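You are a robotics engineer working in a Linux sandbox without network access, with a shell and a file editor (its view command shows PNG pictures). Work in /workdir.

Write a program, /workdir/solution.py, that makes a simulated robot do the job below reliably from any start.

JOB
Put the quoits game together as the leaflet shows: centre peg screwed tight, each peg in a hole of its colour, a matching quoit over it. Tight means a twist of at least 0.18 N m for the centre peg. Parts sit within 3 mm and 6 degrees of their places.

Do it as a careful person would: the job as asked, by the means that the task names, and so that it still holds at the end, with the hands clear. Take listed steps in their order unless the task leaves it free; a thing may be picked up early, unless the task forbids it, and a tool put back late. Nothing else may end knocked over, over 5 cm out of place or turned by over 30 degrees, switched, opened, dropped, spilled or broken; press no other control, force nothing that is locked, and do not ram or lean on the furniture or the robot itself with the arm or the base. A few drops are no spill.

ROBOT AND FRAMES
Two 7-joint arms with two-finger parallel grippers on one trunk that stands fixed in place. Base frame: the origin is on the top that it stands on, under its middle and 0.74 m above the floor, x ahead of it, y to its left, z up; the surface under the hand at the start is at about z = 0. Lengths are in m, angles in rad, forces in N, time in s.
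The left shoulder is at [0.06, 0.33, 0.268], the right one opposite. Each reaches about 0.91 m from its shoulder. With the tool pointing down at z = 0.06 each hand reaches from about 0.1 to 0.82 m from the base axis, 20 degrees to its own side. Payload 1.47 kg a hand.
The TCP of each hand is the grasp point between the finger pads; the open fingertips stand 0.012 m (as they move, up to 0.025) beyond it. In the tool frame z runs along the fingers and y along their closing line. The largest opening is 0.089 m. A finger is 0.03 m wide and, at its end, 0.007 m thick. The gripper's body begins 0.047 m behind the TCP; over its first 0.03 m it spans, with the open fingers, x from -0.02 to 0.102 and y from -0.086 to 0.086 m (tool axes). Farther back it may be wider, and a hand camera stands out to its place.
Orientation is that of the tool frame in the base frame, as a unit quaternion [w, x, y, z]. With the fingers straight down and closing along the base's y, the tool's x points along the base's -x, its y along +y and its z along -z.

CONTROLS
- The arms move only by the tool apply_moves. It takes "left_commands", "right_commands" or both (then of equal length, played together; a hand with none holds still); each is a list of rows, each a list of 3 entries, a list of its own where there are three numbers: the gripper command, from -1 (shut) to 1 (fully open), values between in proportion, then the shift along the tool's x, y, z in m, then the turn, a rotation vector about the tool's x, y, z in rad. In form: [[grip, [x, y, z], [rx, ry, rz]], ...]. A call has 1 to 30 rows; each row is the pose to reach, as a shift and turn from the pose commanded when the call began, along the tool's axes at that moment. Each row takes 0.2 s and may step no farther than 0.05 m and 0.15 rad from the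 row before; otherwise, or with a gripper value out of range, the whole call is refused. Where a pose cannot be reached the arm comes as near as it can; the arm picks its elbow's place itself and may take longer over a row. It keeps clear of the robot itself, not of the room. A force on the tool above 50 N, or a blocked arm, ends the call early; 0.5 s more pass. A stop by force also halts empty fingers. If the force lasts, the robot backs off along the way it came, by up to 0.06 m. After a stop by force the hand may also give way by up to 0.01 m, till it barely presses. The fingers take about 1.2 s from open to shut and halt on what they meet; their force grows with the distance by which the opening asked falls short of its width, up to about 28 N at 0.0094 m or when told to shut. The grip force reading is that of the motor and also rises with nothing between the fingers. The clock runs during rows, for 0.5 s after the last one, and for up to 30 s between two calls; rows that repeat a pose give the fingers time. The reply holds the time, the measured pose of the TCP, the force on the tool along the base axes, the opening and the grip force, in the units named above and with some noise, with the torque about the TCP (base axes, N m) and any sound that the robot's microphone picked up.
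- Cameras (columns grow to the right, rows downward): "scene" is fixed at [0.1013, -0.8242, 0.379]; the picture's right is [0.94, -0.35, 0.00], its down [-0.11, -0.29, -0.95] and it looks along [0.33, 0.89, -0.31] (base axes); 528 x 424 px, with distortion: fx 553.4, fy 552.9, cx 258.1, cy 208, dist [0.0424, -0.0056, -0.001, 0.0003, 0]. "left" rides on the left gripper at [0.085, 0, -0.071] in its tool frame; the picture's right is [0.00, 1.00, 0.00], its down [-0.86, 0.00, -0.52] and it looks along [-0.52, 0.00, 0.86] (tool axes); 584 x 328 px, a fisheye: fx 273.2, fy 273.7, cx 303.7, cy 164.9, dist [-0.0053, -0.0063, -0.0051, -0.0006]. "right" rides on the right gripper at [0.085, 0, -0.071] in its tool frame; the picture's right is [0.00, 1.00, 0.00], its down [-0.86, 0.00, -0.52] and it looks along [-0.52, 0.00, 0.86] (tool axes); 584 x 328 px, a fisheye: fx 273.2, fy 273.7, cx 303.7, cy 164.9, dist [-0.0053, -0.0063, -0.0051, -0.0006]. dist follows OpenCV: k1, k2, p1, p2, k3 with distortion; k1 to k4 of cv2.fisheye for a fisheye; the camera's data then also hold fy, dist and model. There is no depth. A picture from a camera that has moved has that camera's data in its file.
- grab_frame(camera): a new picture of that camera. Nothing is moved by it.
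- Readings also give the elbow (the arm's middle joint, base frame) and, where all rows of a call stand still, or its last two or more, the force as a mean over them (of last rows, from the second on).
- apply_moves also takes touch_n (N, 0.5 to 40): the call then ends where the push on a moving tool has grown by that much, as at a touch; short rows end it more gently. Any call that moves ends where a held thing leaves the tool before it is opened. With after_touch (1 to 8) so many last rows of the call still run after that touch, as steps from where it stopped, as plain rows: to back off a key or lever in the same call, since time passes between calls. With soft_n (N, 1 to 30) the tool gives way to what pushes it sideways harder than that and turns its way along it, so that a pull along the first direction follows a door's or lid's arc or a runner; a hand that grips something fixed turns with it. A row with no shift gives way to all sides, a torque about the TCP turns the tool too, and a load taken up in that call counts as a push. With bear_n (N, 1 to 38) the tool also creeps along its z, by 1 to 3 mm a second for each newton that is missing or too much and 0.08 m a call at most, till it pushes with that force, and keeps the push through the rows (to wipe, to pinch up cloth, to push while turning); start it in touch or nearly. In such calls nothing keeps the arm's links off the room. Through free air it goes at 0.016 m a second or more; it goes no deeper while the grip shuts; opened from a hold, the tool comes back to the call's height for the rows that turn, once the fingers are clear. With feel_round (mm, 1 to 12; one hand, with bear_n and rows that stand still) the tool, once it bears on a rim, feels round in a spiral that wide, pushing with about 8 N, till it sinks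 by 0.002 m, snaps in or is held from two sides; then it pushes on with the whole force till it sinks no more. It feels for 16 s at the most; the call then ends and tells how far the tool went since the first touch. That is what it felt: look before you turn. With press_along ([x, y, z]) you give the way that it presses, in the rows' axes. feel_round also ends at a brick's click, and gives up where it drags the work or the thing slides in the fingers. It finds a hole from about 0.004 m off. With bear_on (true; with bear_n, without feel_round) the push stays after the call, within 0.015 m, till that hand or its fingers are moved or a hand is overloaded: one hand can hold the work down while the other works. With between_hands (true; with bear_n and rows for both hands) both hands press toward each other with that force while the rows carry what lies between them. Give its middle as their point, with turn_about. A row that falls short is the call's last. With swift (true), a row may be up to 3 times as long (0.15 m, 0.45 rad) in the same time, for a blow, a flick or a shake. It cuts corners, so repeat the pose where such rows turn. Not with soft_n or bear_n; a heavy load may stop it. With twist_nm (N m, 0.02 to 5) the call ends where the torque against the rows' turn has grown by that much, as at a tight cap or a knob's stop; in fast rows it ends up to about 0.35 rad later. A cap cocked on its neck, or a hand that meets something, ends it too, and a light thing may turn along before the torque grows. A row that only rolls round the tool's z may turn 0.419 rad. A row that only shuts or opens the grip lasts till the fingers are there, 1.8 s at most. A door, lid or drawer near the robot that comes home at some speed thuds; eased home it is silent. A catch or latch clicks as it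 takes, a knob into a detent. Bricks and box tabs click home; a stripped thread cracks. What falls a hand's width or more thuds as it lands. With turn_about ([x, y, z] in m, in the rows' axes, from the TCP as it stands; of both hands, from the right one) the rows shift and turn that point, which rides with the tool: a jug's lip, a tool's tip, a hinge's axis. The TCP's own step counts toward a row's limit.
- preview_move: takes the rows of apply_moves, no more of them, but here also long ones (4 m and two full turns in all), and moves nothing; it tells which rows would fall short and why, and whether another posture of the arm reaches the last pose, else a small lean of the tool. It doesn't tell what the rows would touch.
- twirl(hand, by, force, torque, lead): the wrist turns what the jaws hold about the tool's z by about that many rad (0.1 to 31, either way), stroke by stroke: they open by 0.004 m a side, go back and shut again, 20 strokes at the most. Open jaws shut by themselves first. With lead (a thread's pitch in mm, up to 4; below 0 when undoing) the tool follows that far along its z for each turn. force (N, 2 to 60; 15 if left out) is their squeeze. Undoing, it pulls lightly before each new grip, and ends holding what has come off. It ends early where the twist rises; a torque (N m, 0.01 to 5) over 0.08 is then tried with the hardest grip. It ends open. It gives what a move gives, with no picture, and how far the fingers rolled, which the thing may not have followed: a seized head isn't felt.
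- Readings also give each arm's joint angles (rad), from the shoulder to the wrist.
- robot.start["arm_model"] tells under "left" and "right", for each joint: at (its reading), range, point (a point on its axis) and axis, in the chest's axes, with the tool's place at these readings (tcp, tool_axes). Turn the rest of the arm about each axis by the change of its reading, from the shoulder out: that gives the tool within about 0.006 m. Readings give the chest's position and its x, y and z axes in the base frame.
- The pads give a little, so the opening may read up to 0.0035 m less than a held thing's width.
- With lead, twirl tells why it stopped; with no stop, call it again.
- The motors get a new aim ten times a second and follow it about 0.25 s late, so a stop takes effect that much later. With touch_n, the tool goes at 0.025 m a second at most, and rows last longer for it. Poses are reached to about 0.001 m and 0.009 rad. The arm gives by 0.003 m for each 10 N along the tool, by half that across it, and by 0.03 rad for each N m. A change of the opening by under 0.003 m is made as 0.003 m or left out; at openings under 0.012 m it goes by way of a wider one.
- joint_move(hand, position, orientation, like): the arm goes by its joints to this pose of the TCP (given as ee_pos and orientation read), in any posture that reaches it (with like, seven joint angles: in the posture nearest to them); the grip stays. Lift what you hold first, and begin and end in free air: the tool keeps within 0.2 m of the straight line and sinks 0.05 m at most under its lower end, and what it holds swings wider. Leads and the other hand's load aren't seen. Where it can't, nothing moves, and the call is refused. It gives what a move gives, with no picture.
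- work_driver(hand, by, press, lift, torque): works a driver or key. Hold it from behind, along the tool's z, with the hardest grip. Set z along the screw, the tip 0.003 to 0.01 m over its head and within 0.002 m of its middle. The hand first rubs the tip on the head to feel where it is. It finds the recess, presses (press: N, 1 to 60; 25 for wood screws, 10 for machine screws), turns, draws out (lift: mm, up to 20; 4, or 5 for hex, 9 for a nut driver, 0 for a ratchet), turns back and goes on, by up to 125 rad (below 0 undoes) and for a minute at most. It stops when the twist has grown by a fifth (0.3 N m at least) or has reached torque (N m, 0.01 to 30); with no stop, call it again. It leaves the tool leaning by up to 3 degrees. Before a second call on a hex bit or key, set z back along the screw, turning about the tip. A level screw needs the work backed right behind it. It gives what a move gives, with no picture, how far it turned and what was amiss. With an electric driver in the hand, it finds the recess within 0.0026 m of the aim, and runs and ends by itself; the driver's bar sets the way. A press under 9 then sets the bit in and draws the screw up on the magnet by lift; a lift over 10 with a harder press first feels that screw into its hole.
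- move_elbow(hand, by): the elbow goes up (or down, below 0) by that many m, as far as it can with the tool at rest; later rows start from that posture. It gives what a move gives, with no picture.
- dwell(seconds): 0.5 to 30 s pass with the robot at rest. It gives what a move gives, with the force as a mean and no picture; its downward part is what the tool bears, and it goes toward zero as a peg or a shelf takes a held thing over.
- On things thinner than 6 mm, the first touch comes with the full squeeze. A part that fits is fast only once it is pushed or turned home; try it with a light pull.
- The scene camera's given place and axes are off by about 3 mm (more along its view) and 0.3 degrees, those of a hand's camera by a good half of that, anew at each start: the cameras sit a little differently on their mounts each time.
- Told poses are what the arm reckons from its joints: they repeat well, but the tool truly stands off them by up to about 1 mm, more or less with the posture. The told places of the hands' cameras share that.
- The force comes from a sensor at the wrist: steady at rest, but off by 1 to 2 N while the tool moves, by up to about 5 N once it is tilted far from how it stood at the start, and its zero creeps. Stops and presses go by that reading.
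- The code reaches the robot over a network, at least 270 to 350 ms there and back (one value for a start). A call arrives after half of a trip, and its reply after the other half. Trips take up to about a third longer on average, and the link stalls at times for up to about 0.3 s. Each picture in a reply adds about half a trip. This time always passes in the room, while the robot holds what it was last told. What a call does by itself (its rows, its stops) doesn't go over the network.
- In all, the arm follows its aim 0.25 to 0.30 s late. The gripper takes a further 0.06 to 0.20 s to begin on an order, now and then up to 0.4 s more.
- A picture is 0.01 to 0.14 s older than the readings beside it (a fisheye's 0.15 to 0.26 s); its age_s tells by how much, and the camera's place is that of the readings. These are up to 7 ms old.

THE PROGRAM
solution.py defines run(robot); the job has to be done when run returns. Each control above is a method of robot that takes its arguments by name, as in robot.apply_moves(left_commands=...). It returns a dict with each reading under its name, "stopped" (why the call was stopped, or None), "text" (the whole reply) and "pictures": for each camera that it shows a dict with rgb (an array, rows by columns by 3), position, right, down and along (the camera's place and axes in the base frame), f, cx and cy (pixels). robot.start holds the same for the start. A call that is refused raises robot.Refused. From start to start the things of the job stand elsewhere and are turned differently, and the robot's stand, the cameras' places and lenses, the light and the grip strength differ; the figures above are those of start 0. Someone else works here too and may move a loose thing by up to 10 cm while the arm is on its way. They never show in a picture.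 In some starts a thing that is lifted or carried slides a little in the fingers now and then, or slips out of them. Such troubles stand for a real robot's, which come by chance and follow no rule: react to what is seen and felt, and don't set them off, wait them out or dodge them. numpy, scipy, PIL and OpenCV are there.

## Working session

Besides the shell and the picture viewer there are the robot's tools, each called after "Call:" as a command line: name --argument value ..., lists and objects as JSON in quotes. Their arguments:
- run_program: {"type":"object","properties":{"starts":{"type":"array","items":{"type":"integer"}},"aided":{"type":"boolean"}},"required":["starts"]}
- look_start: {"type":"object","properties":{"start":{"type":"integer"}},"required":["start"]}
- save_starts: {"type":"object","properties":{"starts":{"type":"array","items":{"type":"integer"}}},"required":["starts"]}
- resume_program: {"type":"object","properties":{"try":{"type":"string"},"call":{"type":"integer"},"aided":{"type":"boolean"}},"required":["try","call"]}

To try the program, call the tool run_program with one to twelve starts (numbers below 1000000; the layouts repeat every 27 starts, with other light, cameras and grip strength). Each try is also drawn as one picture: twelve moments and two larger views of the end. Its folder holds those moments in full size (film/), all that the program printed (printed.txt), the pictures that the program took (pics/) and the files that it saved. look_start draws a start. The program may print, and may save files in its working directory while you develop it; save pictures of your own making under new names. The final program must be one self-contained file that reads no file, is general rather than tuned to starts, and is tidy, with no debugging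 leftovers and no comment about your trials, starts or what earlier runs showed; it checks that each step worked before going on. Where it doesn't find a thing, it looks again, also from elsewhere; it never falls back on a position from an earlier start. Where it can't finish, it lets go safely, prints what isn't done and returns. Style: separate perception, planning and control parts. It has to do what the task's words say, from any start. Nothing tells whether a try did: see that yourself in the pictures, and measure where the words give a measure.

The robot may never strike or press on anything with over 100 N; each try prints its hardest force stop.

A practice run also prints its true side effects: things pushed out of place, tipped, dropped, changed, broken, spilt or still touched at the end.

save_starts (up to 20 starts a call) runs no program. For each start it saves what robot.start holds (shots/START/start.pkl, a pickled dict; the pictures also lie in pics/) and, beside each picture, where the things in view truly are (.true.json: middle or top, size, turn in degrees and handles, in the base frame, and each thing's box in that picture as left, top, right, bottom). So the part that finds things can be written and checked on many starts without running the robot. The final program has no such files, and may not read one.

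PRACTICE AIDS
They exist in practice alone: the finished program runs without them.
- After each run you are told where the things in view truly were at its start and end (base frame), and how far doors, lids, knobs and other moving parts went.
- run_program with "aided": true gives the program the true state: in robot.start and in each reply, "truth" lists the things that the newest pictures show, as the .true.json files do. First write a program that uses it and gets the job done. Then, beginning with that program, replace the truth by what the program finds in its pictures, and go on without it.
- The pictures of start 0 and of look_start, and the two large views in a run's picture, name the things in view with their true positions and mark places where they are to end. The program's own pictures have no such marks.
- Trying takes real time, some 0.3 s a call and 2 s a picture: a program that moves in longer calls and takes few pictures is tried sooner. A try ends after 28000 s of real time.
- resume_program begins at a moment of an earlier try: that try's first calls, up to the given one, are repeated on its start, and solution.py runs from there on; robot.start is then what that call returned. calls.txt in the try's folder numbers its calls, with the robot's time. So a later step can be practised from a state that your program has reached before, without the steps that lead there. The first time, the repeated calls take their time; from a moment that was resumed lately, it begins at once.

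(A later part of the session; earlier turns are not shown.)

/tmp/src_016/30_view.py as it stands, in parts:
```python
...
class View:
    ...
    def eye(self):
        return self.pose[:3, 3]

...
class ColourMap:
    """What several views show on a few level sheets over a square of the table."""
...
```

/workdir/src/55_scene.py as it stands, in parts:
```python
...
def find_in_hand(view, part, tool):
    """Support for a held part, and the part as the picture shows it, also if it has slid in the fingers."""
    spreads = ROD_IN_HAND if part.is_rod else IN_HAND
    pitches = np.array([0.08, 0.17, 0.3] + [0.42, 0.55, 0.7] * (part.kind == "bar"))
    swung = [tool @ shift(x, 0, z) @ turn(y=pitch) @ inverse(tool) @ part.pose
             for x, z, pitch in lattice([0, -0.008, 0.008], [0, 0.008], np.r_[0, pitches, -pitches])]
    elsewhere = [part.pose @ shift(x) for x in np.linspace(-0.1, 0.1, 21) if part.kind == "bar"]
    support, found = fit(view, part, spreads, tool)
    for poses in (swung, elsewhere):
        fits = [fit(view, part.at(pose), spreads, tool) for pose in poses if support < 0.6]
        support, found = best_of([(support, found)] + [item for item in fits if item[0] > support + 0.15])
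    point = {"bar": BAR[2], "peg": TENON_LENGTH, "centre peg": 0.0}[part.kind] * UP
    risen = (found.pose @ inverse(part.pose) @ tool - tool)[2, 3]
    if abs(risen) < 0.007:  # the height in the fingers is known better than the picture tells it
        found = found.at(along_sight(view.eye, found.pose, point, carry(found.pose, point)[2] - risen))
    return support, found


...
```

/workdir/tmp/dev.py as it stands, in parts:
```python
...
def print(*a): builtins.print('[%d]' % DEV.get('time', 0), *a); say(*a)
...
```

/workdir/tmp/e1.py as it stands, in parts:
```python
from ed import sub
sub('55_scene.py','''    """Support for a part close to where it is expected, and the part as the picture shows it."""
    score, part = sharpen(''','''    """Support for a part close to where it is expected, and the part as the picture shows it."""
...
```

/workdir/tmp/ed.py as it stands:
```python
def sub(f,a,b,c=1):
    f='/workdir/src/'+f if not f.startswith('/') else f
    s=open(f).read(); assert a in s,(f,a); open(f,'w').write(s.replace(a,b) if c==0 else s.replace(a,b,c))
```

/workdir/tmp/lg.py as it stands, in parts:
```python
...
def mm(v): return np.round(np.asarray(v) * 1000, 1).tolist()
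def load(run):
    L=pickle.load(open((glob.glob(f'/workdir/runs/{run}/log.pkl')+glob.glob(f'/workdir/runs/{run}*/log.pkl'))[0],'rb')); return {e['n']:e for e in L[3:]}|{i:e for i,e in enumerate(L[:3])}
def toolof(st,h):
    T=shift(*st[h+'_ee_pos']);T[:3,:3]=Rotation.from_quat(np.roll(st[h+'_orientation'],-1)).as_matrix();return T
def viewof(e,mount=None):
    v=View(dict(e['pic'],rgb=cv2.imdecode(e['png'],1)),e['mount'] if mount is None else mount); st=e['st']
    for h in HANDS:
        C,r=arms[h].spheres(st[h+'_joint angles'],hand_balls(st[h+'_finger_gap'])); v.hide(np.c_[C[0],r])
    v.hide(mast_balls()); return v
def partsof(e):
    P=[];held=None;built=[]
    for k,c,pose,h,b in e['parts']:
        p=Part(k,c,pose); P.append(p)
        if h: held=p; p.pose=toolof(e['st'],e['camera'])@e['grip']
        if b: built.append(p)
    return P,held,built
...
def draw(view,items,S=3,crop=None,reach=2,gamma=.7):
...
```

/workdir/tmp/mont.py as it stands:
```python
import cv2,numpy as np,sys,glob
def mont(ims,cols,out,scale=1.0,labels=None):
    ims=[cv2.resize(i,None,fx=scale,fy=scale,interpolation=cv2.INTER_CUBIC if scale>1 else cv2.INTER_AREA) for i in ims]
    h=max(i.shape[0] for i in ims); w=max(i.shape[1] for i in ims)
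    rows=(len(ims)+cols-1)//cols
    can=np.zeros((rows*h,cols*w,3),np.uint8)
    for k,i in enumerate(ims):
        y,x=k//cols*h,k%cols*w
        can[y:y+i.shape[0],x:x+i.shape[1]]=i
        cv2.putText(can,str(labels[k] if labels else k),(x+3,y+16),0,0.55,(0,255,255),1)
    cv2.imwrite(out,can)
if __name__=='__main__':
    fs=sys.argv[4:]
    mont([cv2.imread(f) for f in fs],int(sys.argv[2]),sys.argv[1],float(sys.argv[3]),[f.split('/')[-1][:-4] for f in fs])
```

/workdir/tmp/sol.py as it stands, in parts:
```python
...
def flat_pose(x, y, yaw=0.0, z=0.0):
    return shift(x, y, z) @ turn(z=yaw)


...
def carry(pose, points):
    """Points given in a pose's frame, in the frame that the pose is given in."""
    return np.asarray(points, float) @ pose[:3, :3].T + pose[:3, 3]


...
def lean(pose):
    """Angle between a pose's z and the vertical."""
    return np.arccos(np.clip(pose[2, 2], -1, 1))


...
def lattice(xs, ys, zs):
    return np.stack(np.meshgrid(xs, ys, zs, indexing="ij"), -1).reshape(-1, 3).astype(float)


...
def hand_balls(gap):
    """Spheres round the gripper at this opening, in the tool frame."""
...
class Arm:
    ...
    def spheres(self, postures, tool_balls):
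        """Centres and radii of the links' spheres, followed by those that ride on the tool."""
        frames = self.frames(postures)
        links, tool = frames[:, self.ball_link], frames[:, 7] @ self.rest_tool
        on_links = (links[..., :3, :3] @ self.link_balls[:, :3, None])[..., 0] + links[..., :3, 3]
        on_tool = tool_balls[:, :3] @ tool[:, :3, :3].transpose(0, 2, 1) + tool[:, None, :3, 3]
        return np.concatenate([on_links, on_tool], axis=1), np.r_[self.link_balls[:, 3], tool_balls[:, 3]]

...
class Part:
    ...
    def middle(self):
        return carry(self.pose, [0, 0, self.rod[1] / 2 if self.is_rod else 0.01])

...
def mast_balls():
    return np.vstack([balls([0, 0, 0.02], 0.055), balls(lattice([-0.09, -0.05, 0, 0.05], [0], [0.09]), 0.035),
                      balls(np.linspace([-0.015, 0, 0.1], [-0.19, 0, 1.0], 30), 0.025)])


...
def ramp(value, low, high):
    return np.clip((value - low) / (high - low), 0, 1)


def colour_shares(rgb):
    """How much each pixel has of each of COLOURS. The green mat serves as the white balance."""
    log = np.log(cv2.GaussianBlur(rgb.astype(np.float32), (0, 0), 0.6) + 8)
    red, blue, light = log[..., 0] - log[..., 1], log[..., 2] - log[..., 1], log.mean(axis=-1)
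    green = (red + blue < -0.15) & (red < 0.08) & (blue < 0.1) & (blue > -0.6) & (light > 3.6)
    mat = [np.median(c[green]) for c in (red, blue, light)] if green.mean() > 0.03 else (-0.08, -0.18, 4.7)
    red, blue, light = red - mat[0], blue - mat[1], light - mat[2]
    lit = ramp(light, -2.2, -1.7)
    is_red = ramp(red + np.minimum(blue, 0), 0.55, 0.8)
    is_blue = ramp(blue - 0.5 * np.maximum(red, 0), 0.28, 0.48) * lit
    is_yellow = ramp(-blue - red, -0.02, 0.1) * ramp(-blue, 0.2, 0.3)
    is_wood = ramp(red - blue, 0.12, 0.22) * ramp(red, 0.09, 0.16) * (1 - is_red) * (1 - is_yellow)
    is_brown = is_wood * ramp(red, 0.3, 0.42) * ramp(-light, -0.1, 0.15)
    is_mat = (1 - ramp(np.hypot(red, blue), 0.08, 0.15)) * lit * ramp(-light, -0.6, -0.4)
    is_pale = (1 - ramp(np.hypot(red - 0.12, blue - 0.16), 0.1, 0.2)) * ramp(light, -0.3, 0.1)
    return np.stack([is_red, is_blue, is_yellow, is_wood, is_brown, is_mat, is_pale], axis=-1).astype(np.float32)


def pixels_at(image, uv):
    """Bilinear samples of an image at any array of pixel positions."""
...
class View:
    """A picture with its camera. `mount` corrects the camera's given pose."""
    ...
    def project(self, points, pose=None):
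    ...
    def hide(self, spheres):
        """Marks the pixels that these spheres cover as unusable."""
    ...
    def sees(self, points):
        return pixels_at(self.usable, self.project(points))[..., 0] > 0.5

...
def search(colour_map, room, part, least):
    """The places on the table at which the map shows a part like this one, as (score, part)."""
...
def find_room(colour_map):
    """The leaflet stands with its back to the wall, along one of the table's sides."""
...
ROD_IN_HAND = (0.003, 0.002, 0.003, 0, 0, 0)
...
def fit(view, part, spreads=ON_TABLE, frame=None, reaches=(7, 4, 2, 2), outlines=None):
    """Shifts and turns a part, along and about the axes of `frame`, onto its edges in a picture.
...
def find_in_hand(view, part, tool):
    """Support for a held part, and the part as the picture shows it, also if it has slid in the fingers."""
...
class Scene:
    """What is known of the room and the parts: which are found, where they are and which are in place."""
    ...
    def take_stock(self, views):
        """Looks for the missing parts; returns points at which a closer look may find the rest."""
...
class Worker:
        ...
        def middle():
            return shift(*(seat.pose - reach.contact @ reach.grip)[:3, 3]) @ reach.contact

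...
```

```bash
cd /workdir/tmp; cp sol.py sol_old.py; python3 - <<'E'
from ed import sub
sub('30_view.py','''    is_wood = ramp(red - blue, 0.12, 0.22) * ramp(red, 0.09, 0.16) * (1 - is_red) * (1 - is_yellow)
''','''    glaring = ramp(log[..., 0], 5.5, 5.55) * ramp(light, 0.25, 0.4) * ramp(-blue, -0.13, -0.07)  # overexposed wood loses its red
    is_wood = np.maximum(ramp(red - blue, 0.12, 0.22) * ramp(red, 0.09, 0.16), glaring) * (1 - is_red) * (1 - is_yellow)
''')
sub('30_view.py','''* lit * ramp(-light, -0.6, -0.4)
''','''* lit * ramp(-light, -0.6, -0.4) * (1 - glaring)
''')
E
cd ..; ./build.sh; cd tmp; cat > q3.py <<'E'
import sys,glob,pickle,importlib
import numpy as np, cv2
import lg
mods=[importlib.import_module(m) for m in ('sol_old','sol')]
def mk(S,e):
    v=S.View(dict(e['pic'],rgb=cv2.imdecode(e['png'],1)),e['mount']); st=e['st']
    for h in S.HANDS:
        C,r=lg.arms[h].spheres(st[h+'_joint angles'],S.hand_balls(st[h+'_finger_gap'])); v.hide(np.c_[C[0],r])
    v.hide(S.mast_balls()); return v
tot=[[],[]]
for d in sorted(glob.glob('/workdir/runs/03[35]_*')+glob.glob('/workdir/runs/026_*')+glob.glob('/workdir/runs/022_*')):
    try: L=pickle.load(open(d+'/log.pkl','rb'))
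    except Exception: continue
    res=[[],[]]; ch=[]
    for e in L[3:40:2]:
        sh=[]
        for k,S in enumerate(mods):
            v=mk(S,e) if k==0 else v
            v.shares=S.colour_shares(v.rgb); sh.append(v.shares[...,3])
            for t in e['truth']:
                if t['name'].endswith('bar') and t['centre'][2]<.02 and np.linalg.norm(np.array(t['centre'])-v.eye)<.45:
                    pose=S.flat_pose(*t['centre'][:2],np.radians(t['yaw']))
                    top=S.carry(pose,S.lattice([-0.085,-0.04,0.04,0.085],[-0.016,0.016],[.02])); ok=v.sees(top)
                    if ok.sum()>3: res[k].append(S.pixels_at(v.shares,v.project(top)[ok])[:,3].mean())
        ch.append((sh[1]-sh[0]>.3).mean())
    print(d[-12:],'old %.2f/%.2f new %.2f/%.2f changed px %.3f max %.3f'%(np.mean(res[0]),np.percentile(res[0],10),np.mean(res[1]),np.percentile(res[1],10),np.mean(ch),np.max(ch)), 'pic',3+2*int(np.argmax(ch))-1,flush=True)
E
python3 q3.py
```

```text
022_start100 old 0.92/0.71 new 0.92/0.71 changed px 0.001 max 0.007 pic 22
/022_start83 old 0.92/0.74 new 0.92/0.75 changed px 0.001 max 0.013 pic 24
/022_start84 old 0.93/0.74 new 0.94/0.79 changed px 0.001 max 0.008 pic 14
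/022_start86 old 0.91/0.71 new 0.91/0.71 changed px 0.000 max 0.004 pic 34
/022_start89 old 0.91/0.69 new 0.91/0.69 changed px 0.000 max 0.001 pic 36
/022_start90 old 0.91/0.71 new 0.91/0.71 changed px 0.000 max 0.003 pic 32
/022_start92 old 0.89/0.71 new 0.89/0.71 changed px 0.000 max 0.000 pic 24
/022_start93 old 0.92/0.77 new 0.92/0.77 changed px 0.000 max 0.003 pic 20
/022_start95 old 0.89/0.75 new 0.89/0.75 changed px 0.000 max 0.002 pic 8
/022_start96 old 0.90/0.71 new 0.90/0.71 changed px 0.001 max 0.005 pic 12
/022_start97 old 0.93/0.79 new 0.94/0.80 changed px 0.002 max 0.009 pic 32
/022_start99 old 0.94/0.74 new 0.94/0.74 changed px 0.000 max 0.008 pic 38
026_start102 old 0.89/0.68 new 0.89/0.68 changed px 0.001 max 0.005 pic 32
026_start103 old 0.88/0.65 new 0.88/0.65 changed px 0.004 max 0.058 pic 10
026_start104 old 0.92/0.74 new 0.92/0.74 changed px 0.000 max 0.000 pic 22
026_start105 old 0.90/0.68 new 0.90/0.68 changed px 0.001 max 0.017 pic 4
026_start106 old 0.91/0.71 new 0.91/0.71 changed px 0.000 max 0.000 pic 2
026_start107 old 0.88/0.68 new 0.88/0.68 changed px 0.000 max 0.001 pic 24
026_start108 old 0.86/0.66 new 0.86/0.66 changed px 0.002 max 0.042 pic 18
026_start109 old 0.93/0.75 new 0.93/0.75 changed px 0.000 max 0.000 pic 12
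026_start112 old 0.91/0.69 new 0.91/0.69 changed px 0.000 max 0.003 pic 20
026_start114 old 0.92/0.74 new 0.92/0.74 changed px 0.000 max 0.003 pic 16
026_start115 old 0.88/0.71 new 0.90/0.71 changed px 0.002 max 0.012 pic 14
033_start128 old 0.92/0.79 new 0.92/0.79 changed px 0.000 max 0.000 pic 16
033_start129 old 0.90/0.75 new 0.91/0.75 changed px 0.001 max 0.009 pic 22
033_start130 old 0.89/0.71 new 0.89/0.71 changed px 0.003 max 0.039 pic 10
033_start131 old 0.92/0.71 new 0.92/0.71 changed px 0.000 max 0.000 pic 2
033_start132 old 0.94/0.84 new 0.94/0.84 changed px 0.000 max 0.003 pic 28
033_start133 old 0.90/0.57 new 0.90/0.57 changed px 0.000 max 0.009 pic 20
033_start134 old 0.90/0.75 new 0.90/0.75 changed px 0.000 max 0.000 pic 22
033_start135 old 0.92/0.71 new 0.92/0.71 changed px 0.000 max 0.000 pic 4
033_start136 old 0.94/0.75 new 0.94/0.75 changed px 0.000 max 0.000 pic 38
033_start137 old 0.93/0.75 new 0.93/0.75 changed px 0.010 max 0.079 pic 16
033_start138 old 0.87/0.67 new 0.87/0.67 changed px 0.000 max 0.000 pic 4
033_start139 old 0.91/0.70 new 0.91/0.70 changed px 0.001 max 0.004 pic 28
035_start128 old 0.92/0.75 new 0.92/0.75 changed px 0.000 max 0.001 pic 34
035_start140 old 0.86/0.66 new 0.89/0.71 changed px 0.002 max 0.020 pic 6
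035_start141 old 0.91/0.75 new 0.93/0.75 changed px 0.006 max 0.029 pic 16
035_start142 old 0.88/0.71 new 0.90/0.71 changed px 0.003 max 0.022 pic 16
035_start143 old 0.91/0.70 new 0.91/0.70 changed px 0.000 max 0.003 pic 16
035_start144 old 0.93/0.75 new 0.93/0.75 changed px 0.000 max 0.000 pic 24
035_start145 old 0.89/0.71 new 0.89/0.71 changed px 0.001 max 0.006 pic 6
035_start146 old 0.90/0.71 new 0.90/0.71 changed px 0.000 max 0.000 pic 32
035_start147 old 0.91/0.73 new 0.92/0.76 changed px 0.003 max 0.021 pic 30
035_start148 old 0.93/0.75 new 0.93/0.75 changed px 0.000 max 0.000 pic 24
035_start149 old 0.48/0.03 new 0.98/0.99 changed px 0.019 max 0.048 pic 24
035_start150 old 0.93/0.71 new 0.93/0.71 changed px 0.001 max 0.003 pic 2
```

```bash
cd /workdir/tmp; cat > q4.py <<'E'
import pickle,numpy as np,cv2,sol,sol_old
from mont import mont
ims=[];lab=[]
for run,i in (('033_start137',17),('026_start103',11),('026_start108',19),('033_start130',11),('035_start141',17),('035_start149',25)):
    e=pickle.load(open(f'/workdir/runs/{run}/log.pkl','rb'))[i]; rgb=cv2.imdecode(e['png'],1)
    d=sol.colour_shares(rgb)[...,3]-sol_old.colour_shares(rgb)[...,3]
    im=rgb[...,::-1].copy(); im[d>.3]=(255,0,255); ims.append(im); lab.append(run)
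mont(ims,2,'/workdir/tmp/a.jpg',labels=lab)
E
python3 q4.py
```

```text
(no output)
```

View /workdir/tmp/a.jpg

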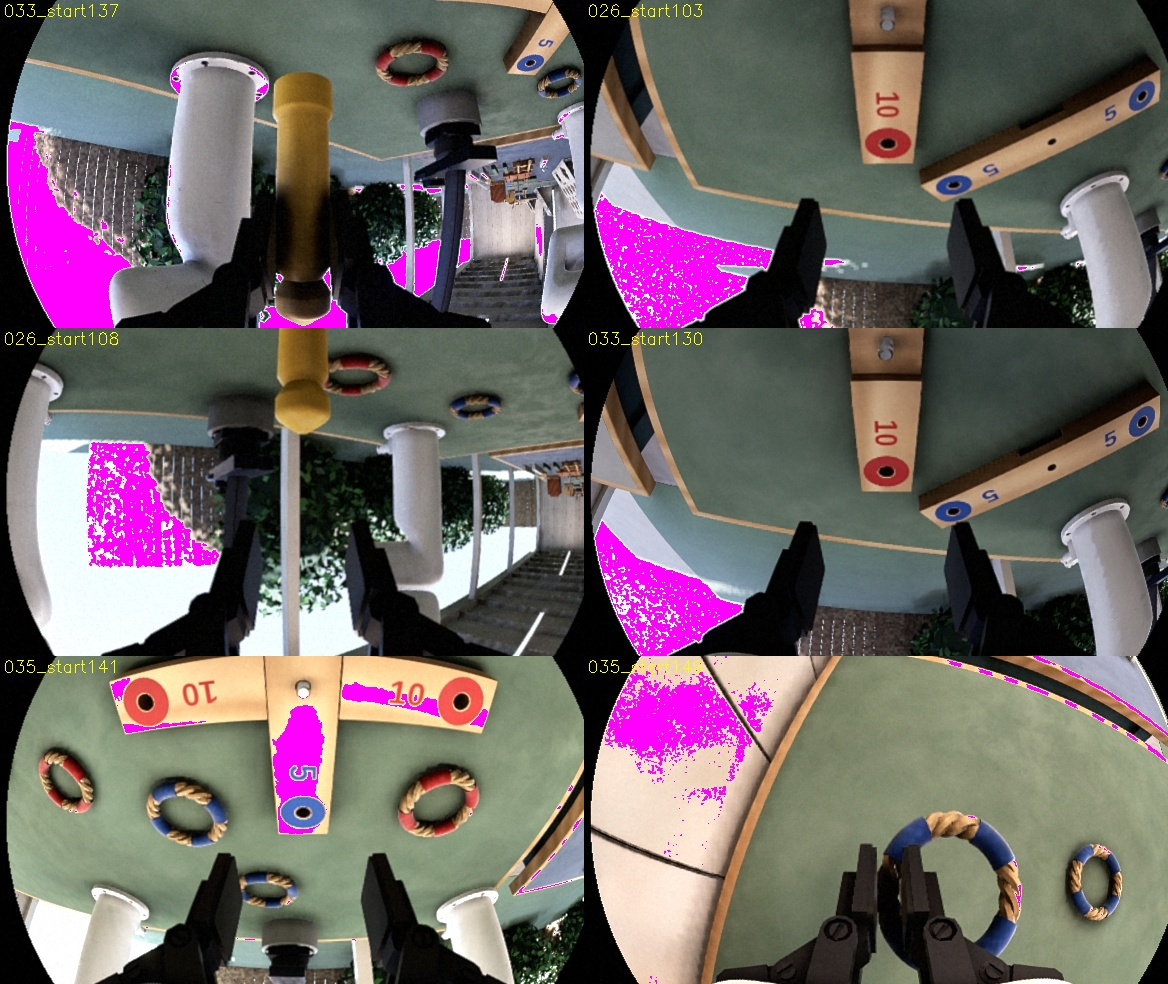

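```bash
cd /workdir/tmp; python3 - <<'E'
from ed import sub
sub('30_view.py','''    glaring = ramp(log[..., 0], 5.5, 5.55) * ramp(light, 0.25, 0.4) * ramp(-blue, -0.13, -0.07)  # overexposed wood loses its red
''','''    overexposed = ramp(log[..., 0], 5.5, 5.55) * ramp(light, 0.25, 0.4)
    glaring = overexposed * ramp(log[..., 0] - log[..., 2], 0.05, 0.11) * ramp(-blue, -0.13, -0.07)  # wood that has lost its red
''')
E
cd ..; ./build.sh; cd tmp; cat > q5.py <<'E'
import sys,glob,pickle,time
import numpy as np, cv2
import lg, sol as S
dirs=sorted(glob.glob('/workdir/runs/03[35]_*')+glob.glob('/workdir/runs/026_*')+glob.glob('/workdir/runs/022_*'))[int(sys.argv[1])::2]
for d in dirs:
    try: L=pickle.load(open(d+'/log.pkl','rb'))
    except Exception: continue
    if len(L)<9: continue
    views=[lg.viewof(e,np.eye(4)) for e in L[:9]]
    T={}
    for e in L[3:9]:
        for t in e['truth']: T[(t['name'],round(t['centre'][0],2),round(t['centre'][1],2))]=t
    T=list(T.values())
    try: sc=S.Scene(S.find_room(S.ColourMap(views,(0.25,0),0.95,0.004)))
    except S.Trouble as t: print(d[-12:],'ROOM',t); continue
    sc.take_stock(views); errs=[]
    for p in sc.parts:
        c=[t for t in T if t['name'].endswith(p.name if p.kind!='holder' else 'holder')]
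        errs.append(min([np.hypot(*(p.middle[:2]-t['centre'][:2])) for t in c],default=0))
    room=[e['room'] for e in L if e['room']][0]
    print(d[-12:],'missing',[p.name for p in sc.missing],'worst %.0f mm'%(1000*max(errs)),'room d %.0f %.0f leaf %.0f'%(1000*np.abs(room[0]-sc.room.table).max(),1000*np.abs(room[1]-sc.room.half_size).max(),1000*np.abs(room[2]-sc.room.leaflet)[:2,3].max()),flush=True)
E
(python3 q5.py 0 > q5a.txt 2>&1 &) ; python3 q5.py 1 > q5b.txt 2>&1; sleep 15; cat q5a.txt q5b.txt | sort
```

```text
/022_start83 missing [] worst 4 mm room d 0 0 leaf 0
/022_start84 missing [] worst 5 mm room d 0 0 leaf 0
/022_start86 missing [] worst 5 mm room d 0 0 leaf 0
/022_start89 missing [] worst 8 mm room d 0 0 leaf 0
/022_start90 missing [] worst 5 mm room d 0 0 leaf 0
/022_start92 missing ['blue quoit'] worst 12 mm room d 0 0 leaf 0
/022_start93 missing [] worst 8 mm room d 1 1 leaf 1
/022_start95 missing [] worst 5 mm room d 0 0 leaf 0
/022_start96 missing [] worst 11 mm room d 0 0 leaf 0
/022_start97 missing [] worst 11 mm room d 1 1 leaf 4
/022_start99 missing [] worst 4 mm room d 0 0 leaf 0
022_start100 missing [] worst 5 mm room d 0 0 leaf 0
026_start102 missing [] worst 5 mm room d 0 0 leaf 0
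026_start103 missing [] worst 3 mm room d 0 0 leaf 0
026_start104 missing [] worst 10 mm room d 2 2 leaf 2
026_start105 missing [] worst 5 mm room d 0 0 leaf 0
026_start106 missing [] worst 5 mm room d 0 0 leaf 0
026_start107 missing [] worst 4 mm room d 0 0 leaf 0
026_start108 missing ['blue quoit'] worst 4 mm room d 0 0 leaf 0
026_start109 missing [] worst 4 mm room d 0 0 leaf 0
026_start112 missing [] worst 10 mm room d 0 0 leaf 0
026_start114 missing [] worst 5 mm room d 0 0 leaf 0
026_start115 missing [] worst 5 mm room d 0 0 leaf 0
033_start128 missing [] worst 7 mm room d 0 0 leaf 0
033_start129 missing [] worst 5 mm room d 0 0 leaf 0
033_start130 missing [] worst 4 mm room d 0 0 leaf 0
033_start131 missing [] worst 5 mm room d 0 0 leaf 0
033_start132 missing [] worst 7 mm room d 0 0 leaf 0
033_start133 missing [] worst 4 mm room d 0 0 leaf 0
033_start134 missing [] worst 5 mm room d 0 0 leaf 0
033_start135 missing [] worst 5 mm room d 0 0 leaf 0
033_start136 missing [] worst 5 mm room d 0 0 leaf 0
033_start137 missing [] worst 4 mm room d 0 0 leaf 0
033_start138 missing [] worst 7 mm room d 0 0 leaf 0
033_start139 missing [] worst 8 mm room d 0 0 leaf 0
035_start128 missing [] worst 8 mm room d 0 0 leaf 0
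035_start140 missing ['red quoit'] worst 4 mm room d 1 1 leaf 0
035_start141 missing [] worst 4 mm room d 0 0 leaf 0
035_start142 missing [] worst 6 mm room d 0 0 leaf 0
035_start143 missing [] worst 8 mm room d 0 0 leaf 0
035_start144 missing [] worst 5 mm room d 0 0 leaf 0
035_start145 missing [] worst 5 mm room d 0 0 leaf 0
035_start146 missing [] worst 6 mm room d 0 0 leaf 0
035_start147 missing [] worst 7 mm room d 0 0 leaf 0
035_start148 missing [] worst 11 mm room d 0 0 leaf 0
035_start149 missing [] worst 6 mm room d 0 0 leaf 0
035_start150 missing [] worst 5 mm room d 0 0 leaf 0
```

```bash
cd /workdir; awk '/^\[ *[0-9]+ /{t=$0; sub(/^\[ */,"",t); split(t,a," "); if (a[1]>440 && a[1]<680) print}' runs/035_start144/diag.txt | cut -c1-170
```

```text
[ 444 p45 c209]   in hand 0.70 d [3.7, 0.5, 11.0] rot [0.0, -9.7, 0.0] origin moved [-9.3, 0.5, 9.8] [-1.6,1.3,-10.6]t0/9.7
[ 444 p45 c209]   track ub[0.5,0.0,0.0]y0.3 bq[-0.2,0.4,0.0] lb[0.5,0.0,0.0]y0.3
[ 444 p45 c209]   seat True [0.4,0.2,0.0]y0.3 [275.2, -144.6]
[ 448 p45 c210]   q [ 1.1  0.1  0.1  2.1 -0.   0.8  0.1]
[ 452 p46 c212]   seat True [-0.2,0.6,0.0]y0.3 [274.7, -144.3]
[ 461 p46 c216]    touch True [0.1, -0.2, 4.2] F [-0.2, -0.4, -0.1]
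[ 473 p46 c225]    press False [0.1, -0.5, 4.1]
[ 479 p47 c227]   in hand 0.70 d [-1.9, -0.4, -0.3] rot [0.0, -0.0, -0.0] origin moved [-1.9, -0.4, -0.3] [-1.1,1.2,-10.8]t6/0.1
[ 485 p48 c230]   seat True [0.1,0.7,0.0]y0.3 [275.0, -144.1]
[ 491 p48 c232]    touch True [-1.1, -0.2, 4.5] F [-0.2, -0.8, -0.1]
[ 503 p48 c241]    press False [-0.8, -0.0, 4.4]
[ 509 p49 c243]   in hand 0.67 d [-2.6, 0.0, -0.4] rot [0.0, -0.0, -0.0] origin moved [-2.6, 0.0, -0.4] [-1.5,3.9,-11.0]t2/0.4
[ 515 p50 c246]   seat True [0.0,0.4,-0.0]y-0.7 [274.9, -144.5]
[ 521 p50 c248]    touch True [-0.2, -0.7, 4.4] F [-0.5, -0.6, -0.3]
[ 534 p50 c257]    press False [-0.0, -0.7, 4.4]
[ 539 p51 c259]   in hand 0.75 d [-2.5, 0.3, -0.5] rot [-0.0, 0.0, 0.0] origin moved [-2.5, 0.3, -0.5] [-2.2,4.6,-10.7]t1/0.4
[ 545 p52 c262]   seat True [0.1,0.6,-0.0]y-0.7 [275.0, -144.3]
[ 551 p52 c264]    touch True [-1.0, -0.6, 4.3] F [-0.4, -0.5, 0.2]
[ 564 p52 c273]    press False [-0.8, -0.6, 4.4]
[ 569 p53 c275]   in hand 0.73 d [-1.6, -0.1, -0.3] rot [-0.0, -0.0, 0.0] origin moved [-1.6, -0.1, -0.3] [-3.4,6.3,-10.6]t3/0.7
[ 576 p54 c278]   seat True [0.4,0.6,0.0]y-0.7 [275.3, -144.3]
[ 581 p54 c280]    touch True [0.5, -0.1, 4.2] F [-0.5, -0.5, 0.1]
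[ 594 p54 c289]    press False [0.4, 0.2, 4.2]
[ 599 p55 c291]   in hand 0.69 d [-0.3, 0.2, -0.1] rot [-0.0, 0.0, 0.0] origin moved [-0.3, 0.2, -0.1] [-2.8,7.0,-10.7]t5/0.1
[ 601 p55 c292] Trouble: the red peg does not go into its place
[ 601 p55 c292] PUT BACK
[ 616 p55 c297]    touch True [-0.3, -0.5, -10.6] F [-0.2, -0.2, 0.0]
[ 616 p55 c297]   let go at [449.7, 149.5, 0.0] F [-0.2, -0.2, 0.0]
[ 620 p56 c300] TAKE red peg left cost 0.1 at [0.45  0.15  0.048] tilt 0 q [ 0.4 -0.1  0.   2.3  0.   1.  -0.6]
[ 623 p57 c303]   track h[1.7,0.1,0.0]y-1.0 rq[1.0,-0.1,0.0] bq[-0.1,0.0,0.0] rp[-4.9,3.2,0.0]t2/0.0
[ 635 p57 c307]   took True 0.0176 27.5
[ 635 p57 c307]  BRING [[0.275, -0.144]]
[ 642 p58 c311]   in hand 0.74 d [2.8, -0.3, 0.0] rot [0.0, 0.0, -0.0] origin moved [2.8, -0.3, 0.0] [-0.5,0.7,-0.0]
[ 642 p58 c311]   track ub[0.2,-0.3,0.0]y1.0 bq[-0.4,0.3,0.0] lb[0.2,-0.3,0.0]y-0.7
[ 642 p58 c311]   seat True [0.4,0.2,0.0]y-0.7 [275.3, -144.6]
[ 644 p58 c312]   q [ 1.1  0.2  0.1  1.9 -0.   1.  -0.4]
[ 648 p59 c314]   seat True [0.8,0.3,0.0]y-0.9 [275.3, -144.3]
[ 655 p59 c318]    touch True [0.4, -1.1, 14.1] F [-0.1, 0.3, 0.3]
[ 655 p60 c319]   seat True [0.6,0.4,0.0]y-0.9 [275.1, -144.3]
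[ 655 p60 c319]    miss aim [0.0, 0.0] at [0.5, -1.6]
[ 661 p60 c321]    touch True [0.3, 0.2, 0.8] F [0.1, 0.0, 0.9]
[ 662 p60 c322]    press True [0.5, -0.1, 0.8]
[ 662 p60 c322]   let go at [275.7, -144.4, 5.8] F [0.1, -0.1, 1.0]
[ 666 p61 c325]   seat True [0.1,0.9,0.0]y0.4 [275.1, -144.1]
[ 666 p61 c325]   seated red peg 0.81 off [-0.1, 0.0] lean 0.1 [-0.8,1.0,-0.0]
[ 666 p61 c325] TAKE blue peg left cost 0.2 at [0.595 0.441 0.055] tilt 0 q [-0.2  0.3  0.   1.8  0.   1.1 -0.4]
[ 673 p62 c329]   track rq[5.8,2.7,0.0] bp[0.0,-0.8,0.0]
```

```bash
cd /workdir/tmp; grep -B12 "in hand 0.70 d \[3.7" ../runs/035_start144/diag.txt | cut -c1-170; cat > q6.py <<'E'
from lg import *
L=load('035_start144'); e=L[45]; v=viewof(e); P,held,built=partsof(e); tool=toolof(e['st'],e['camera'])
s0,f0=fit(v,held,ROD_IN_HAND,tool); s1,f1=find_in_hand(v,held,tool)
print(s0,mm((f0.pose-held.pose)[:3,3]),s1,mm((f1.pose-held.pose)[:3,3]))
t=min([t for t in e['truth'] if t['name']=='red peg'],key=lambda t:np.linalg.norm(held.middle-t['centre'])); print(mm(held.middle-t['centre']),t['tilt'])
mont([draw(v,[],3,(200,60,420,328)),draw(v,[f0],3,(200,60,420,328)),draw(v,[f1],3,(200,60,420,328))],3,'/workdir/tmp/a.jpg',labels=['raw','plain','chosen'])
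E
python3 q6.py
```

```text
[ 402 p41 c190]   seat True [-0.5,-0.7,0.0]y-0.8 [236.8, 2.7]
[ 404 p41 c191]   q [ 1.  -0.3  0.   2.5  0.   1.   0. ]
[ 409 p42 c193]   seat True [-0.9,0.4,0.0]y-0.2 [235.8, 2.7]
[ 415 p42 c195]    touch True [0.6, 0.4, 0.1] F [0.5, -0.1, 0.7]
[ 417 p42 c196]    press True [0.8, 0.1, 0.1]
[ 417 p42 c196]   let go at [236.6, 2.8, 5.1] F [0.4, -0.4, 0.3]
[ 421 p43 c199]   seat True [-0.9,-0.7,-0.0]y-0.7 [236.2, 2.4]
[ 421 p43 c199]   seated blue peg 0.85 off [0.0, 0.0] lean 0.3 [0.0,0.3,-0.0]
[ 421 p43 c199] TAKE red peg left cost 0.2 at [0.532 0.366 0.055] tilt 0 q [-0.1  0.1  0.   2.1  0.   1.   0. ]
[ 426 p44 c202]   track h[-0.2,0.5,0.0]y-0.2 rq[0.5,0.6,0.0] rp[-0.2,-0.8,0.0]
[ 438 p44 c206]   took True 0.0181 28.0
[ 438 p44 c206]  BRING [[0.274, -0.146]]
[ 444 p45 c209]   in hand 0.70 d [3.7, 0.5, 11.0] rot [0.0, -9.7, 0.0] origin moved [-9.3, 0.5, 9.8] [-1.6,1.3,-10.6]t0/9.7
0.6274509803921569 [-1.2, 0.8, -1.5] 0.6274509803921569 [-0.7, -0.0, 0.0]
[-0.6, 0.6, 0.0] 0
```

View /workdir/tmp/a.jpg

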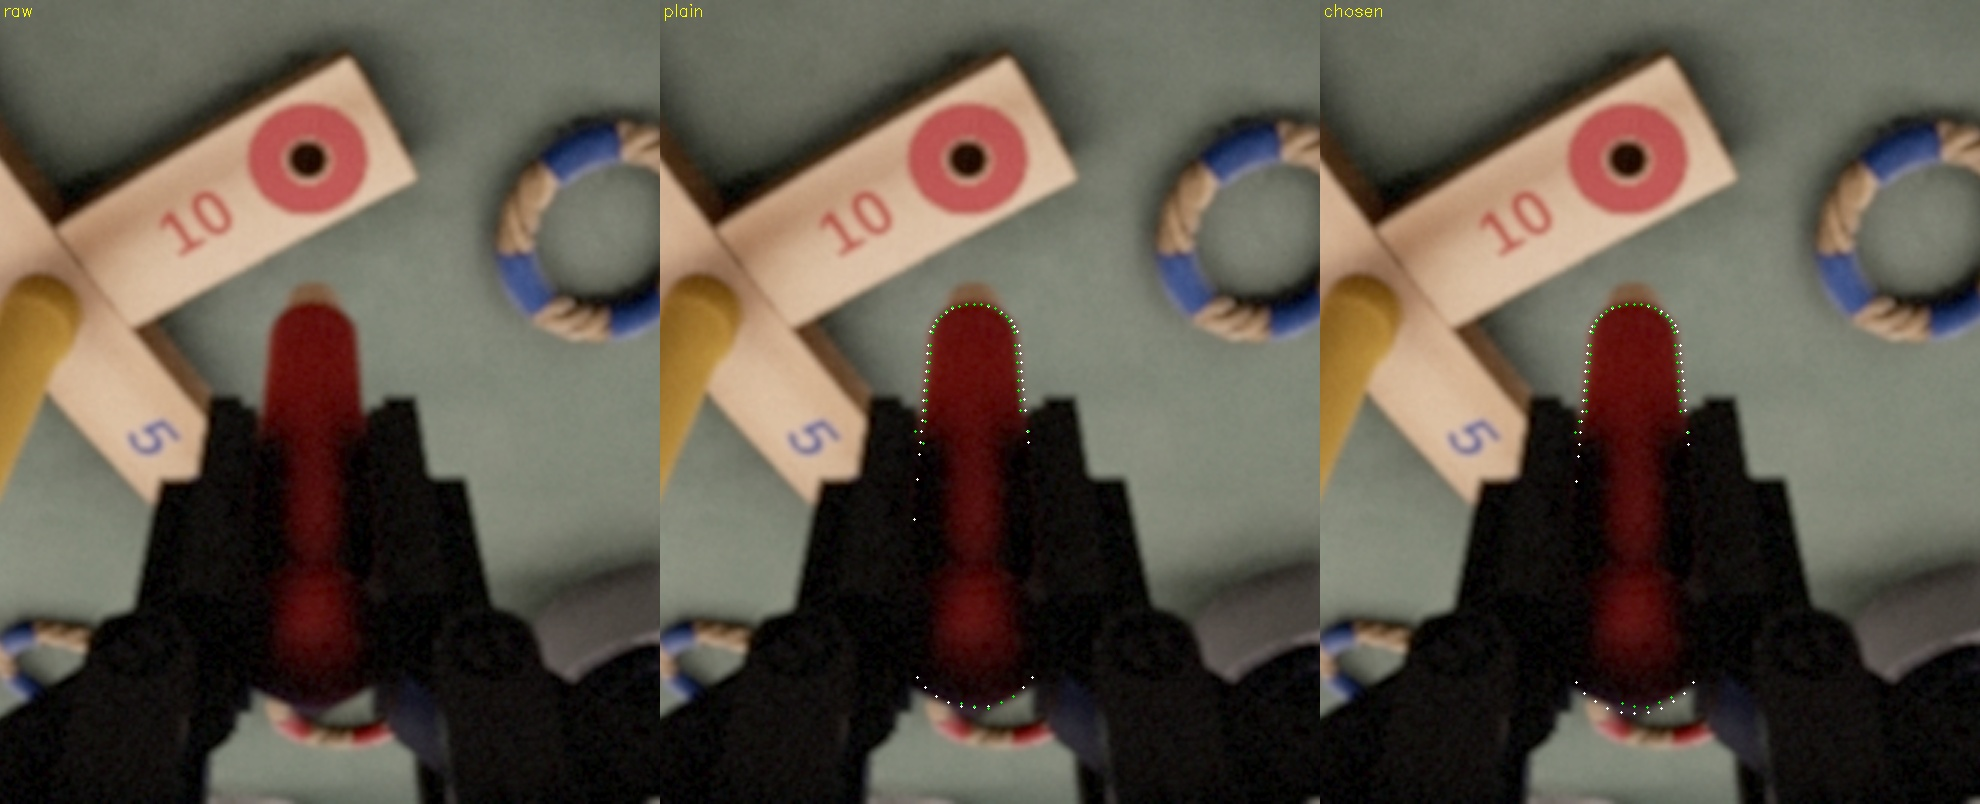

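```bash
cd /workdir; for d in runs/0{19,22,26,33,35}_*; do awk -v d=${d#runs/} '/TAKE/{w=$0; sub(/.*TAKE /,"",w); split(w,a," "); part=a[1]" "a[2]} /in hand.*rot/{s=$0; sub(/.*rot \[/,"",s); split(s,r,", "); if ((r[2]>3||r[2]<-3) && part ~ /peg/) {l=$0; sub(/.*in hand/,"",l); print d, part, l}}' $d/diag.txt 2>/dev/null; done | cut -c1-190; cat runs/0{22,26,33,35}_*/diag.txt | awk '/TAKE/{w=$0; sub(/.*TAKE /,"",w); split(w,a," "); part=a[1]" "a[2]} /in hand.*rot/{ if (part ~ /^(red|blue) peg/) {l=$0; sub(/.*in hand /,"",l); print substr(l,1,3)}}' | sort | uniq -c
```

```text
019_start55 red peg  0.34 d [11.2, -0.0, -2.0] rot [-0.0, 17.2, -0.0] origin moved [25.9, -0.0, -16.4] [-1.2,3.7,-14.0]t37/17.1
019_start64 centre peg  0.53 d [-10.1, 0.1, 10.6] rot [-0.0, 9.7, -0.0] origin moved [0.9, 0.1, 1.7] [-6.8,6.5,-2.4]t0/9.8
026_start102 blue peg  0.63 d [-8.0, 0.7, 10.5] rot [-0.0, 4.6, 0.0] origin moved [-1.8, 0.7, 10.2] [-1.7,3.8,-10.8]t180/4.5
026_start112 centre peg  0.77 d [-1.8, 0.0, -1.3] rot [-0.0, 9.7, -0.0] origin moved [-5.5, 0.0, 10.4] [0.5,0.9,-1.5]t91/81.5
033_start133 centre peg  0.60 d [0.1, -0.5, 14.7] rot [-0.0, 4.6, -0.0] origin moved [6.3, -0.5, 14.5] [-0.9,0.7,11.6]t1/4.6
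033_start139 centre peg  0.68 d [1.9, 0.6, 1.3] rot [0.0, 9.7, -0.0] origin moved [-1.9, 0.6, 13.1] [3.5,4.8,-1.3]t91/81.4
035_start144 red peg  0.70 d [3.7, 0.5, 11.0] rot [0.0, -9.7, 0.0] origin moved [-9.3, 0.5, 9.8] [-1.6,1.3,-10.6]t0/9.7
035_start148 centre peg  0.71 d [1.1, 1.0, 0.8] rot [0.0, 9.7, -0.0] origin moved [-2.7, 1.0, 12.6] [4.2,-0.3,-1.6]t92/81.6
      1 0.3
      1 0.4
     18 0.6
     55 0.7
     97 0.8
     30 0.9
```

```bash
cd /workdir/tmp; cat > q7.py <<'E'
from lg import *
import re
for run,pat in (('019_start55','17.2'),('019_start64','9.7, -0.0] origin moved [0.9'),('026_start112','[-5.5, 0.0, 10.4]'),('033_start133','[6.3, -0.5, 14.5]'),('033_start139','[-1.9, 0.6, 13.1]'),('035_start144','[-9.3, 0.5, 9.8]'),('035_start148','[-2.7, 1.0, 12.6]')):
    l=[l for l in open(f'/workdir/runs/{run}/diag.txt') if 'in hand' in l and pat in l][0]; n=int(re.search(r' p(\d+)',l)[1])
    L=load(run); e=L[n]; mount=L[n+1]['mount'] if L[n+1]['camera']==e['camera'] else e['mount']
    v=viewof(e,mount); P,held,built=partsof(e); tool=toolof(e['st'],e['camera'])
    s0,f0=fit(v,held,ROD_IN_HAND,tool); s1,f1=find_in_hand(v,held,tool)
    t=min([t for t in e['truth'] if t['name']==held.name],key=lambda t:np.linalg.norm(held.middle-t['centre']))
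    print(run,n,held.name,'prior err',mm(held.middle-t['centre']),'plain %.2f'%s0,mm(f0.middle-t['centre']),'chosen %.2f'%s1,mm(f1.middle-t['centre']),'tilt',t['tilt'],round(np.degrees(lean(held.pose))))
E
python3 q7.py
```

```text
019_start55 123 red peg prior err [2.4, -10.0, -0.1] plain 0.14 [1.2, -10.0, -0.1] chosen 0.34 [-1.2, 3.7, -14.0] tilt 37 0
019_start64 21 centre peg prior err [0.6, -0.9, 0.3] plain 0.38 [0.1, -0.3, 0.5] chosen 0.38 [-0.2, -0.0, 0.3] tilt 0 0
026_start112 18 centre peg prior err [0.1, 0.2, 0.3] plain 0.61 [0.2, 0.9, -3.8] chosen 0.61 [1.8, 3.6, 0.3] tilt 91 91
033_start133 23 centre peg prior err [-2.0, -0.6, 26.3] plain 0.32 [-4.0, -1.6, 26.0] chosen 0.65 [-4.4, -1.7, 11.6] tilt 1 0
033_start139 18 centre peg prior err [0.3, 0.4, 0.6] plain 0.49 [0.6, 1.2, -2.1] chosen 0.70 [3.5, 4.8, -1.3] tilt 91 91
035_start144 45 red peg prior err [-0.6, 0.6, 0.0] plain 0.63 [-1.9, 1.4, -1.6] chosen 0.63 [-1.4, 0.5, 0.0] tilt 0 0
035_start148 22 centre peg prior err [-0.2, 0.6, 0.3] plain 0.47 [1.5, -1.0, -1.6] chosen 0.72 [4.2, -0.3, -1.6] tilt 92 91
```

```bash
cd /workdir/tmp; python3 - <<'E'
from ed import sub
sub('55_scene.py','''for pose in poses if support < 0.6]''','''for pose in poses if support < (0.4 if part.is_rod else 0.6)]''')
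E
cd ..; ./build.sh dev; awk '/^\[ *[0-9]+ /{t=$0; sub(/^\[ */,"",t); split(t,a," "); if (a[1]>545 && a[1]<660) print}' runs/035_start146/diag.txt | cut -c1-170
```

```text
[ 549 p55 c267]   track rq[-1.4,-2.7,0.0] bq[-0.7,-2.0,0.0] bq[-0.7,-1.1,0.0]
[ 560 p55 c271]   took True 0.0135 25.6
[ 560 p55 c271]  BRING [[0.644, -0.101], [0.457, -0.209]]
[ 564 p56 c274]   in hand 0.20 moved [1.7, 6.4, 0.0] [0.9,1.5,8.8]t12/0.1
[ 564 p56 c274]   track h[-1.6,2.0,0.0]y-0.2 lb[-0.4,-0.3,0.0]y-0.5 rq[-0.5,-2.7,0.0] bq[1.3,-1.7,0.0]
[ 564 p56 c274]   seat True [-3.4,-0.4,-0.0]y0.2 [642.0, -101.1]
[ 569 p57 c277]   in hand 0.16 moved [-1.0, 3.8, 0.0] [-0.5,-0.4,8.7]t12/0.1
[ 569 p57 c277]   track rq[-1.9,-3.2,0.0] bq[-0.4,-2.5,0.0]
[ 569 p57 c277]   seat True [-4.4,-0.8,0.0]y0.1 [641.0, -101.6]
[ 587 p58 c285]   in hand 0.19 moved [-1.7, -0.5, 0.0] [2.2,0.6,7.8]t11/0.2
[ 587 p58 c285]   track lb[-0.1,-0.8,0.0]y-0.4
[ 587 p58 c285]   seat True [-1.4,-0.4,0.0]y-0.0 [457.0, -209.4]
[ 597 p59 c290]   in hand 0.25 moved [1.7, 6.2, 0.0] [0.8,0.9,7.8]t11/0.2
[ 597 p59 c290]   track h[-2.1,1.9,0.0]y-0.1 lb[-0.5,-0.7,-0.0]y-0.5 rq[-0.5,-2.8,0.0] bq[1.1,-1.9,0.0]
[ 597 p59 c290]   seat True [-3.2,-0.5,0.0]y0.2 [642.2, -101.2]
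[ 597 p59 c290] Trouble: the blue quoit cannot be brought to its place
[ 597 p59 c290] PUT BACK
[ 602 p59 c292]    STOP joint_move stopped (left hand): the held thing left the tool; the commanded pose is now the measured one
[ 602 p59 c292]    SOUND {'heard': 'thud'}
[ 602 p59 c292] Trouble: the left arm was stopped (left hand): the held thing left the tool; the commanded pose is now the measured one
[ 602 p59 c292] Trouble: the blue quoit slipped out of the fingers
[ 602 p59 c292] VERIFY 6
[ 602 p59 c292]  LOOK AT [ 0.5  -0.06  0.02]
[ 616 p60 c298]   track h[-0.9,1.5,-0.0]y-0.6 lb[-0.1,0.5,0.0]y-0.3 ub[-1.1,0.5,0.0]y-0.1
[ 616 p60 c298]   seat True [-0.4,0.3,-0.0]y-0.3 [550.6, -154.7]
[ 616 p60 c298]   seated centre peg 0.78 off [0.0, -0.4] lean 1.4 [-0.1,-1.5,-0.5]t0/1.4
[ 616 p60 c298]   seat True [-0.4,0.4,0.0]y-0.3 [604.1, -248.5]
[ 616 p60 c298]   seated red peg 1.00 off [0.0, -0.0] lean 0.7 [-0.5,0.2,-0.0]t0/0.7
[ 616 p60 c298]   seat True [-0.3,0.2,0.0]y-0.3 [497.2, -61.0]
[ 616 p60 c298]   seated red peg 0.00 off [0.0, 0.0] lean 0.0 [0.2,0.0,0.0]
[ 616 p60 c298]   seat True [-0.6,0.4,-0.0]y-0.1 [645.0, -100.8]
[ 616 p60 c298]   seated blue peg 0.00 off [0.0, 0.0] lean 0.3 [0.1,0.5,-0.0]
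[ 616 p60 c298]   seat True [-1.2,-0.1,-0.0]y-0.1 [457.2, -208.9]
[ 616 p60 c298]   seated blue peg 0.97 off [-0.1, -0.0] lean 0.3 [-0.6,-0.0,-0.0]
[ 616 p60 c298]   seat True [-0.3,0.2,-0.0]y-0.3 [497.2, -61.0]
[ 616 p60 c298]   seated red quoit 0.84 off [-1.4, -0.1] lean 0.0 [-0.2,-0.1,-0.0]
[ 616 p60 c298]  LOOK AT [ 0.64 -0.1   0.  ]
[ 620 p61 c300]   track lb[0.3,0.7,-0.0]y-0.3 ub[-0.7,0.7,0.0]y-0.1
[ 620 p61 c300]   seat True [-0.5,0.4,0.0]y-0.3 [497.0, -60.8]
[ 620 p61 c300]   seated red peg 0.84 off [-0.1, -0.2] lean 0.4 [-0.3,0.2,-0.0]
[ 620 p61 c300]   seat True [-1.0,0.5,0.0]y-0.1 [644.6, -100.7]
[ 620 p61 c300]   seated blue peg 0.00 off [0.0, 0.0] lean 0.0 [-0.4,0.3,0.0]
[ 620 p61 c300]  LOOK AT [ 0.64 -0.1   0.01]
[ 622 p62 c302]   track lb[-0.3,0.6,-0.0]y-0.4 ub[-1.3,0.6,0.0]y-0.2 rq[-0.6,-0.6,0.0]
[ 622 p62 c302]   seat True [-1.1,0.7,0.0]y-0.2 [644.7, -100.6]
[ 622 p62 c302]   seated blue peg 0.00 off [0.0, 0.0] lean 0.0 [-0.3,0.4,0.0]
[ 622 p62 c302]  LOOK AT [ 0.64 -0.1   0.01]
[ 626 p63 c304]   track lb[0.7,0.4,0.0]y-0.2 ub[-0.3,0.4,0.0]y-0.3
[ 626 p63 c304]   seat True [-0.2,0.1,0.0]y-0.3 [645.6, -101.4]
[ 626 p63 c304]   seated blue peg 1.00 off [0.1, -0.0] lean 0.3 [0.9,-0.4,-0.0]
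[ 630 p64 c306]  LOOK AT [0.58 0.1  0.  ]
[ 638 p65 c310]   stock 2 missing []
[ 638 p65 c310] TAKE blue quoit right cost 3.2 at [0.576 0.107 0.01 ] tilt 50 q [ 1.2  0.8 -0.4  1.3 -0.6  1.3  2. ]
[ 650 p66 c315]   track lb[0.2,0.5,-0.0]y-0.1 ub[-0.8,0.5,-0.0]y-0.3 bq[-1.1,-0.8,0.0]
```

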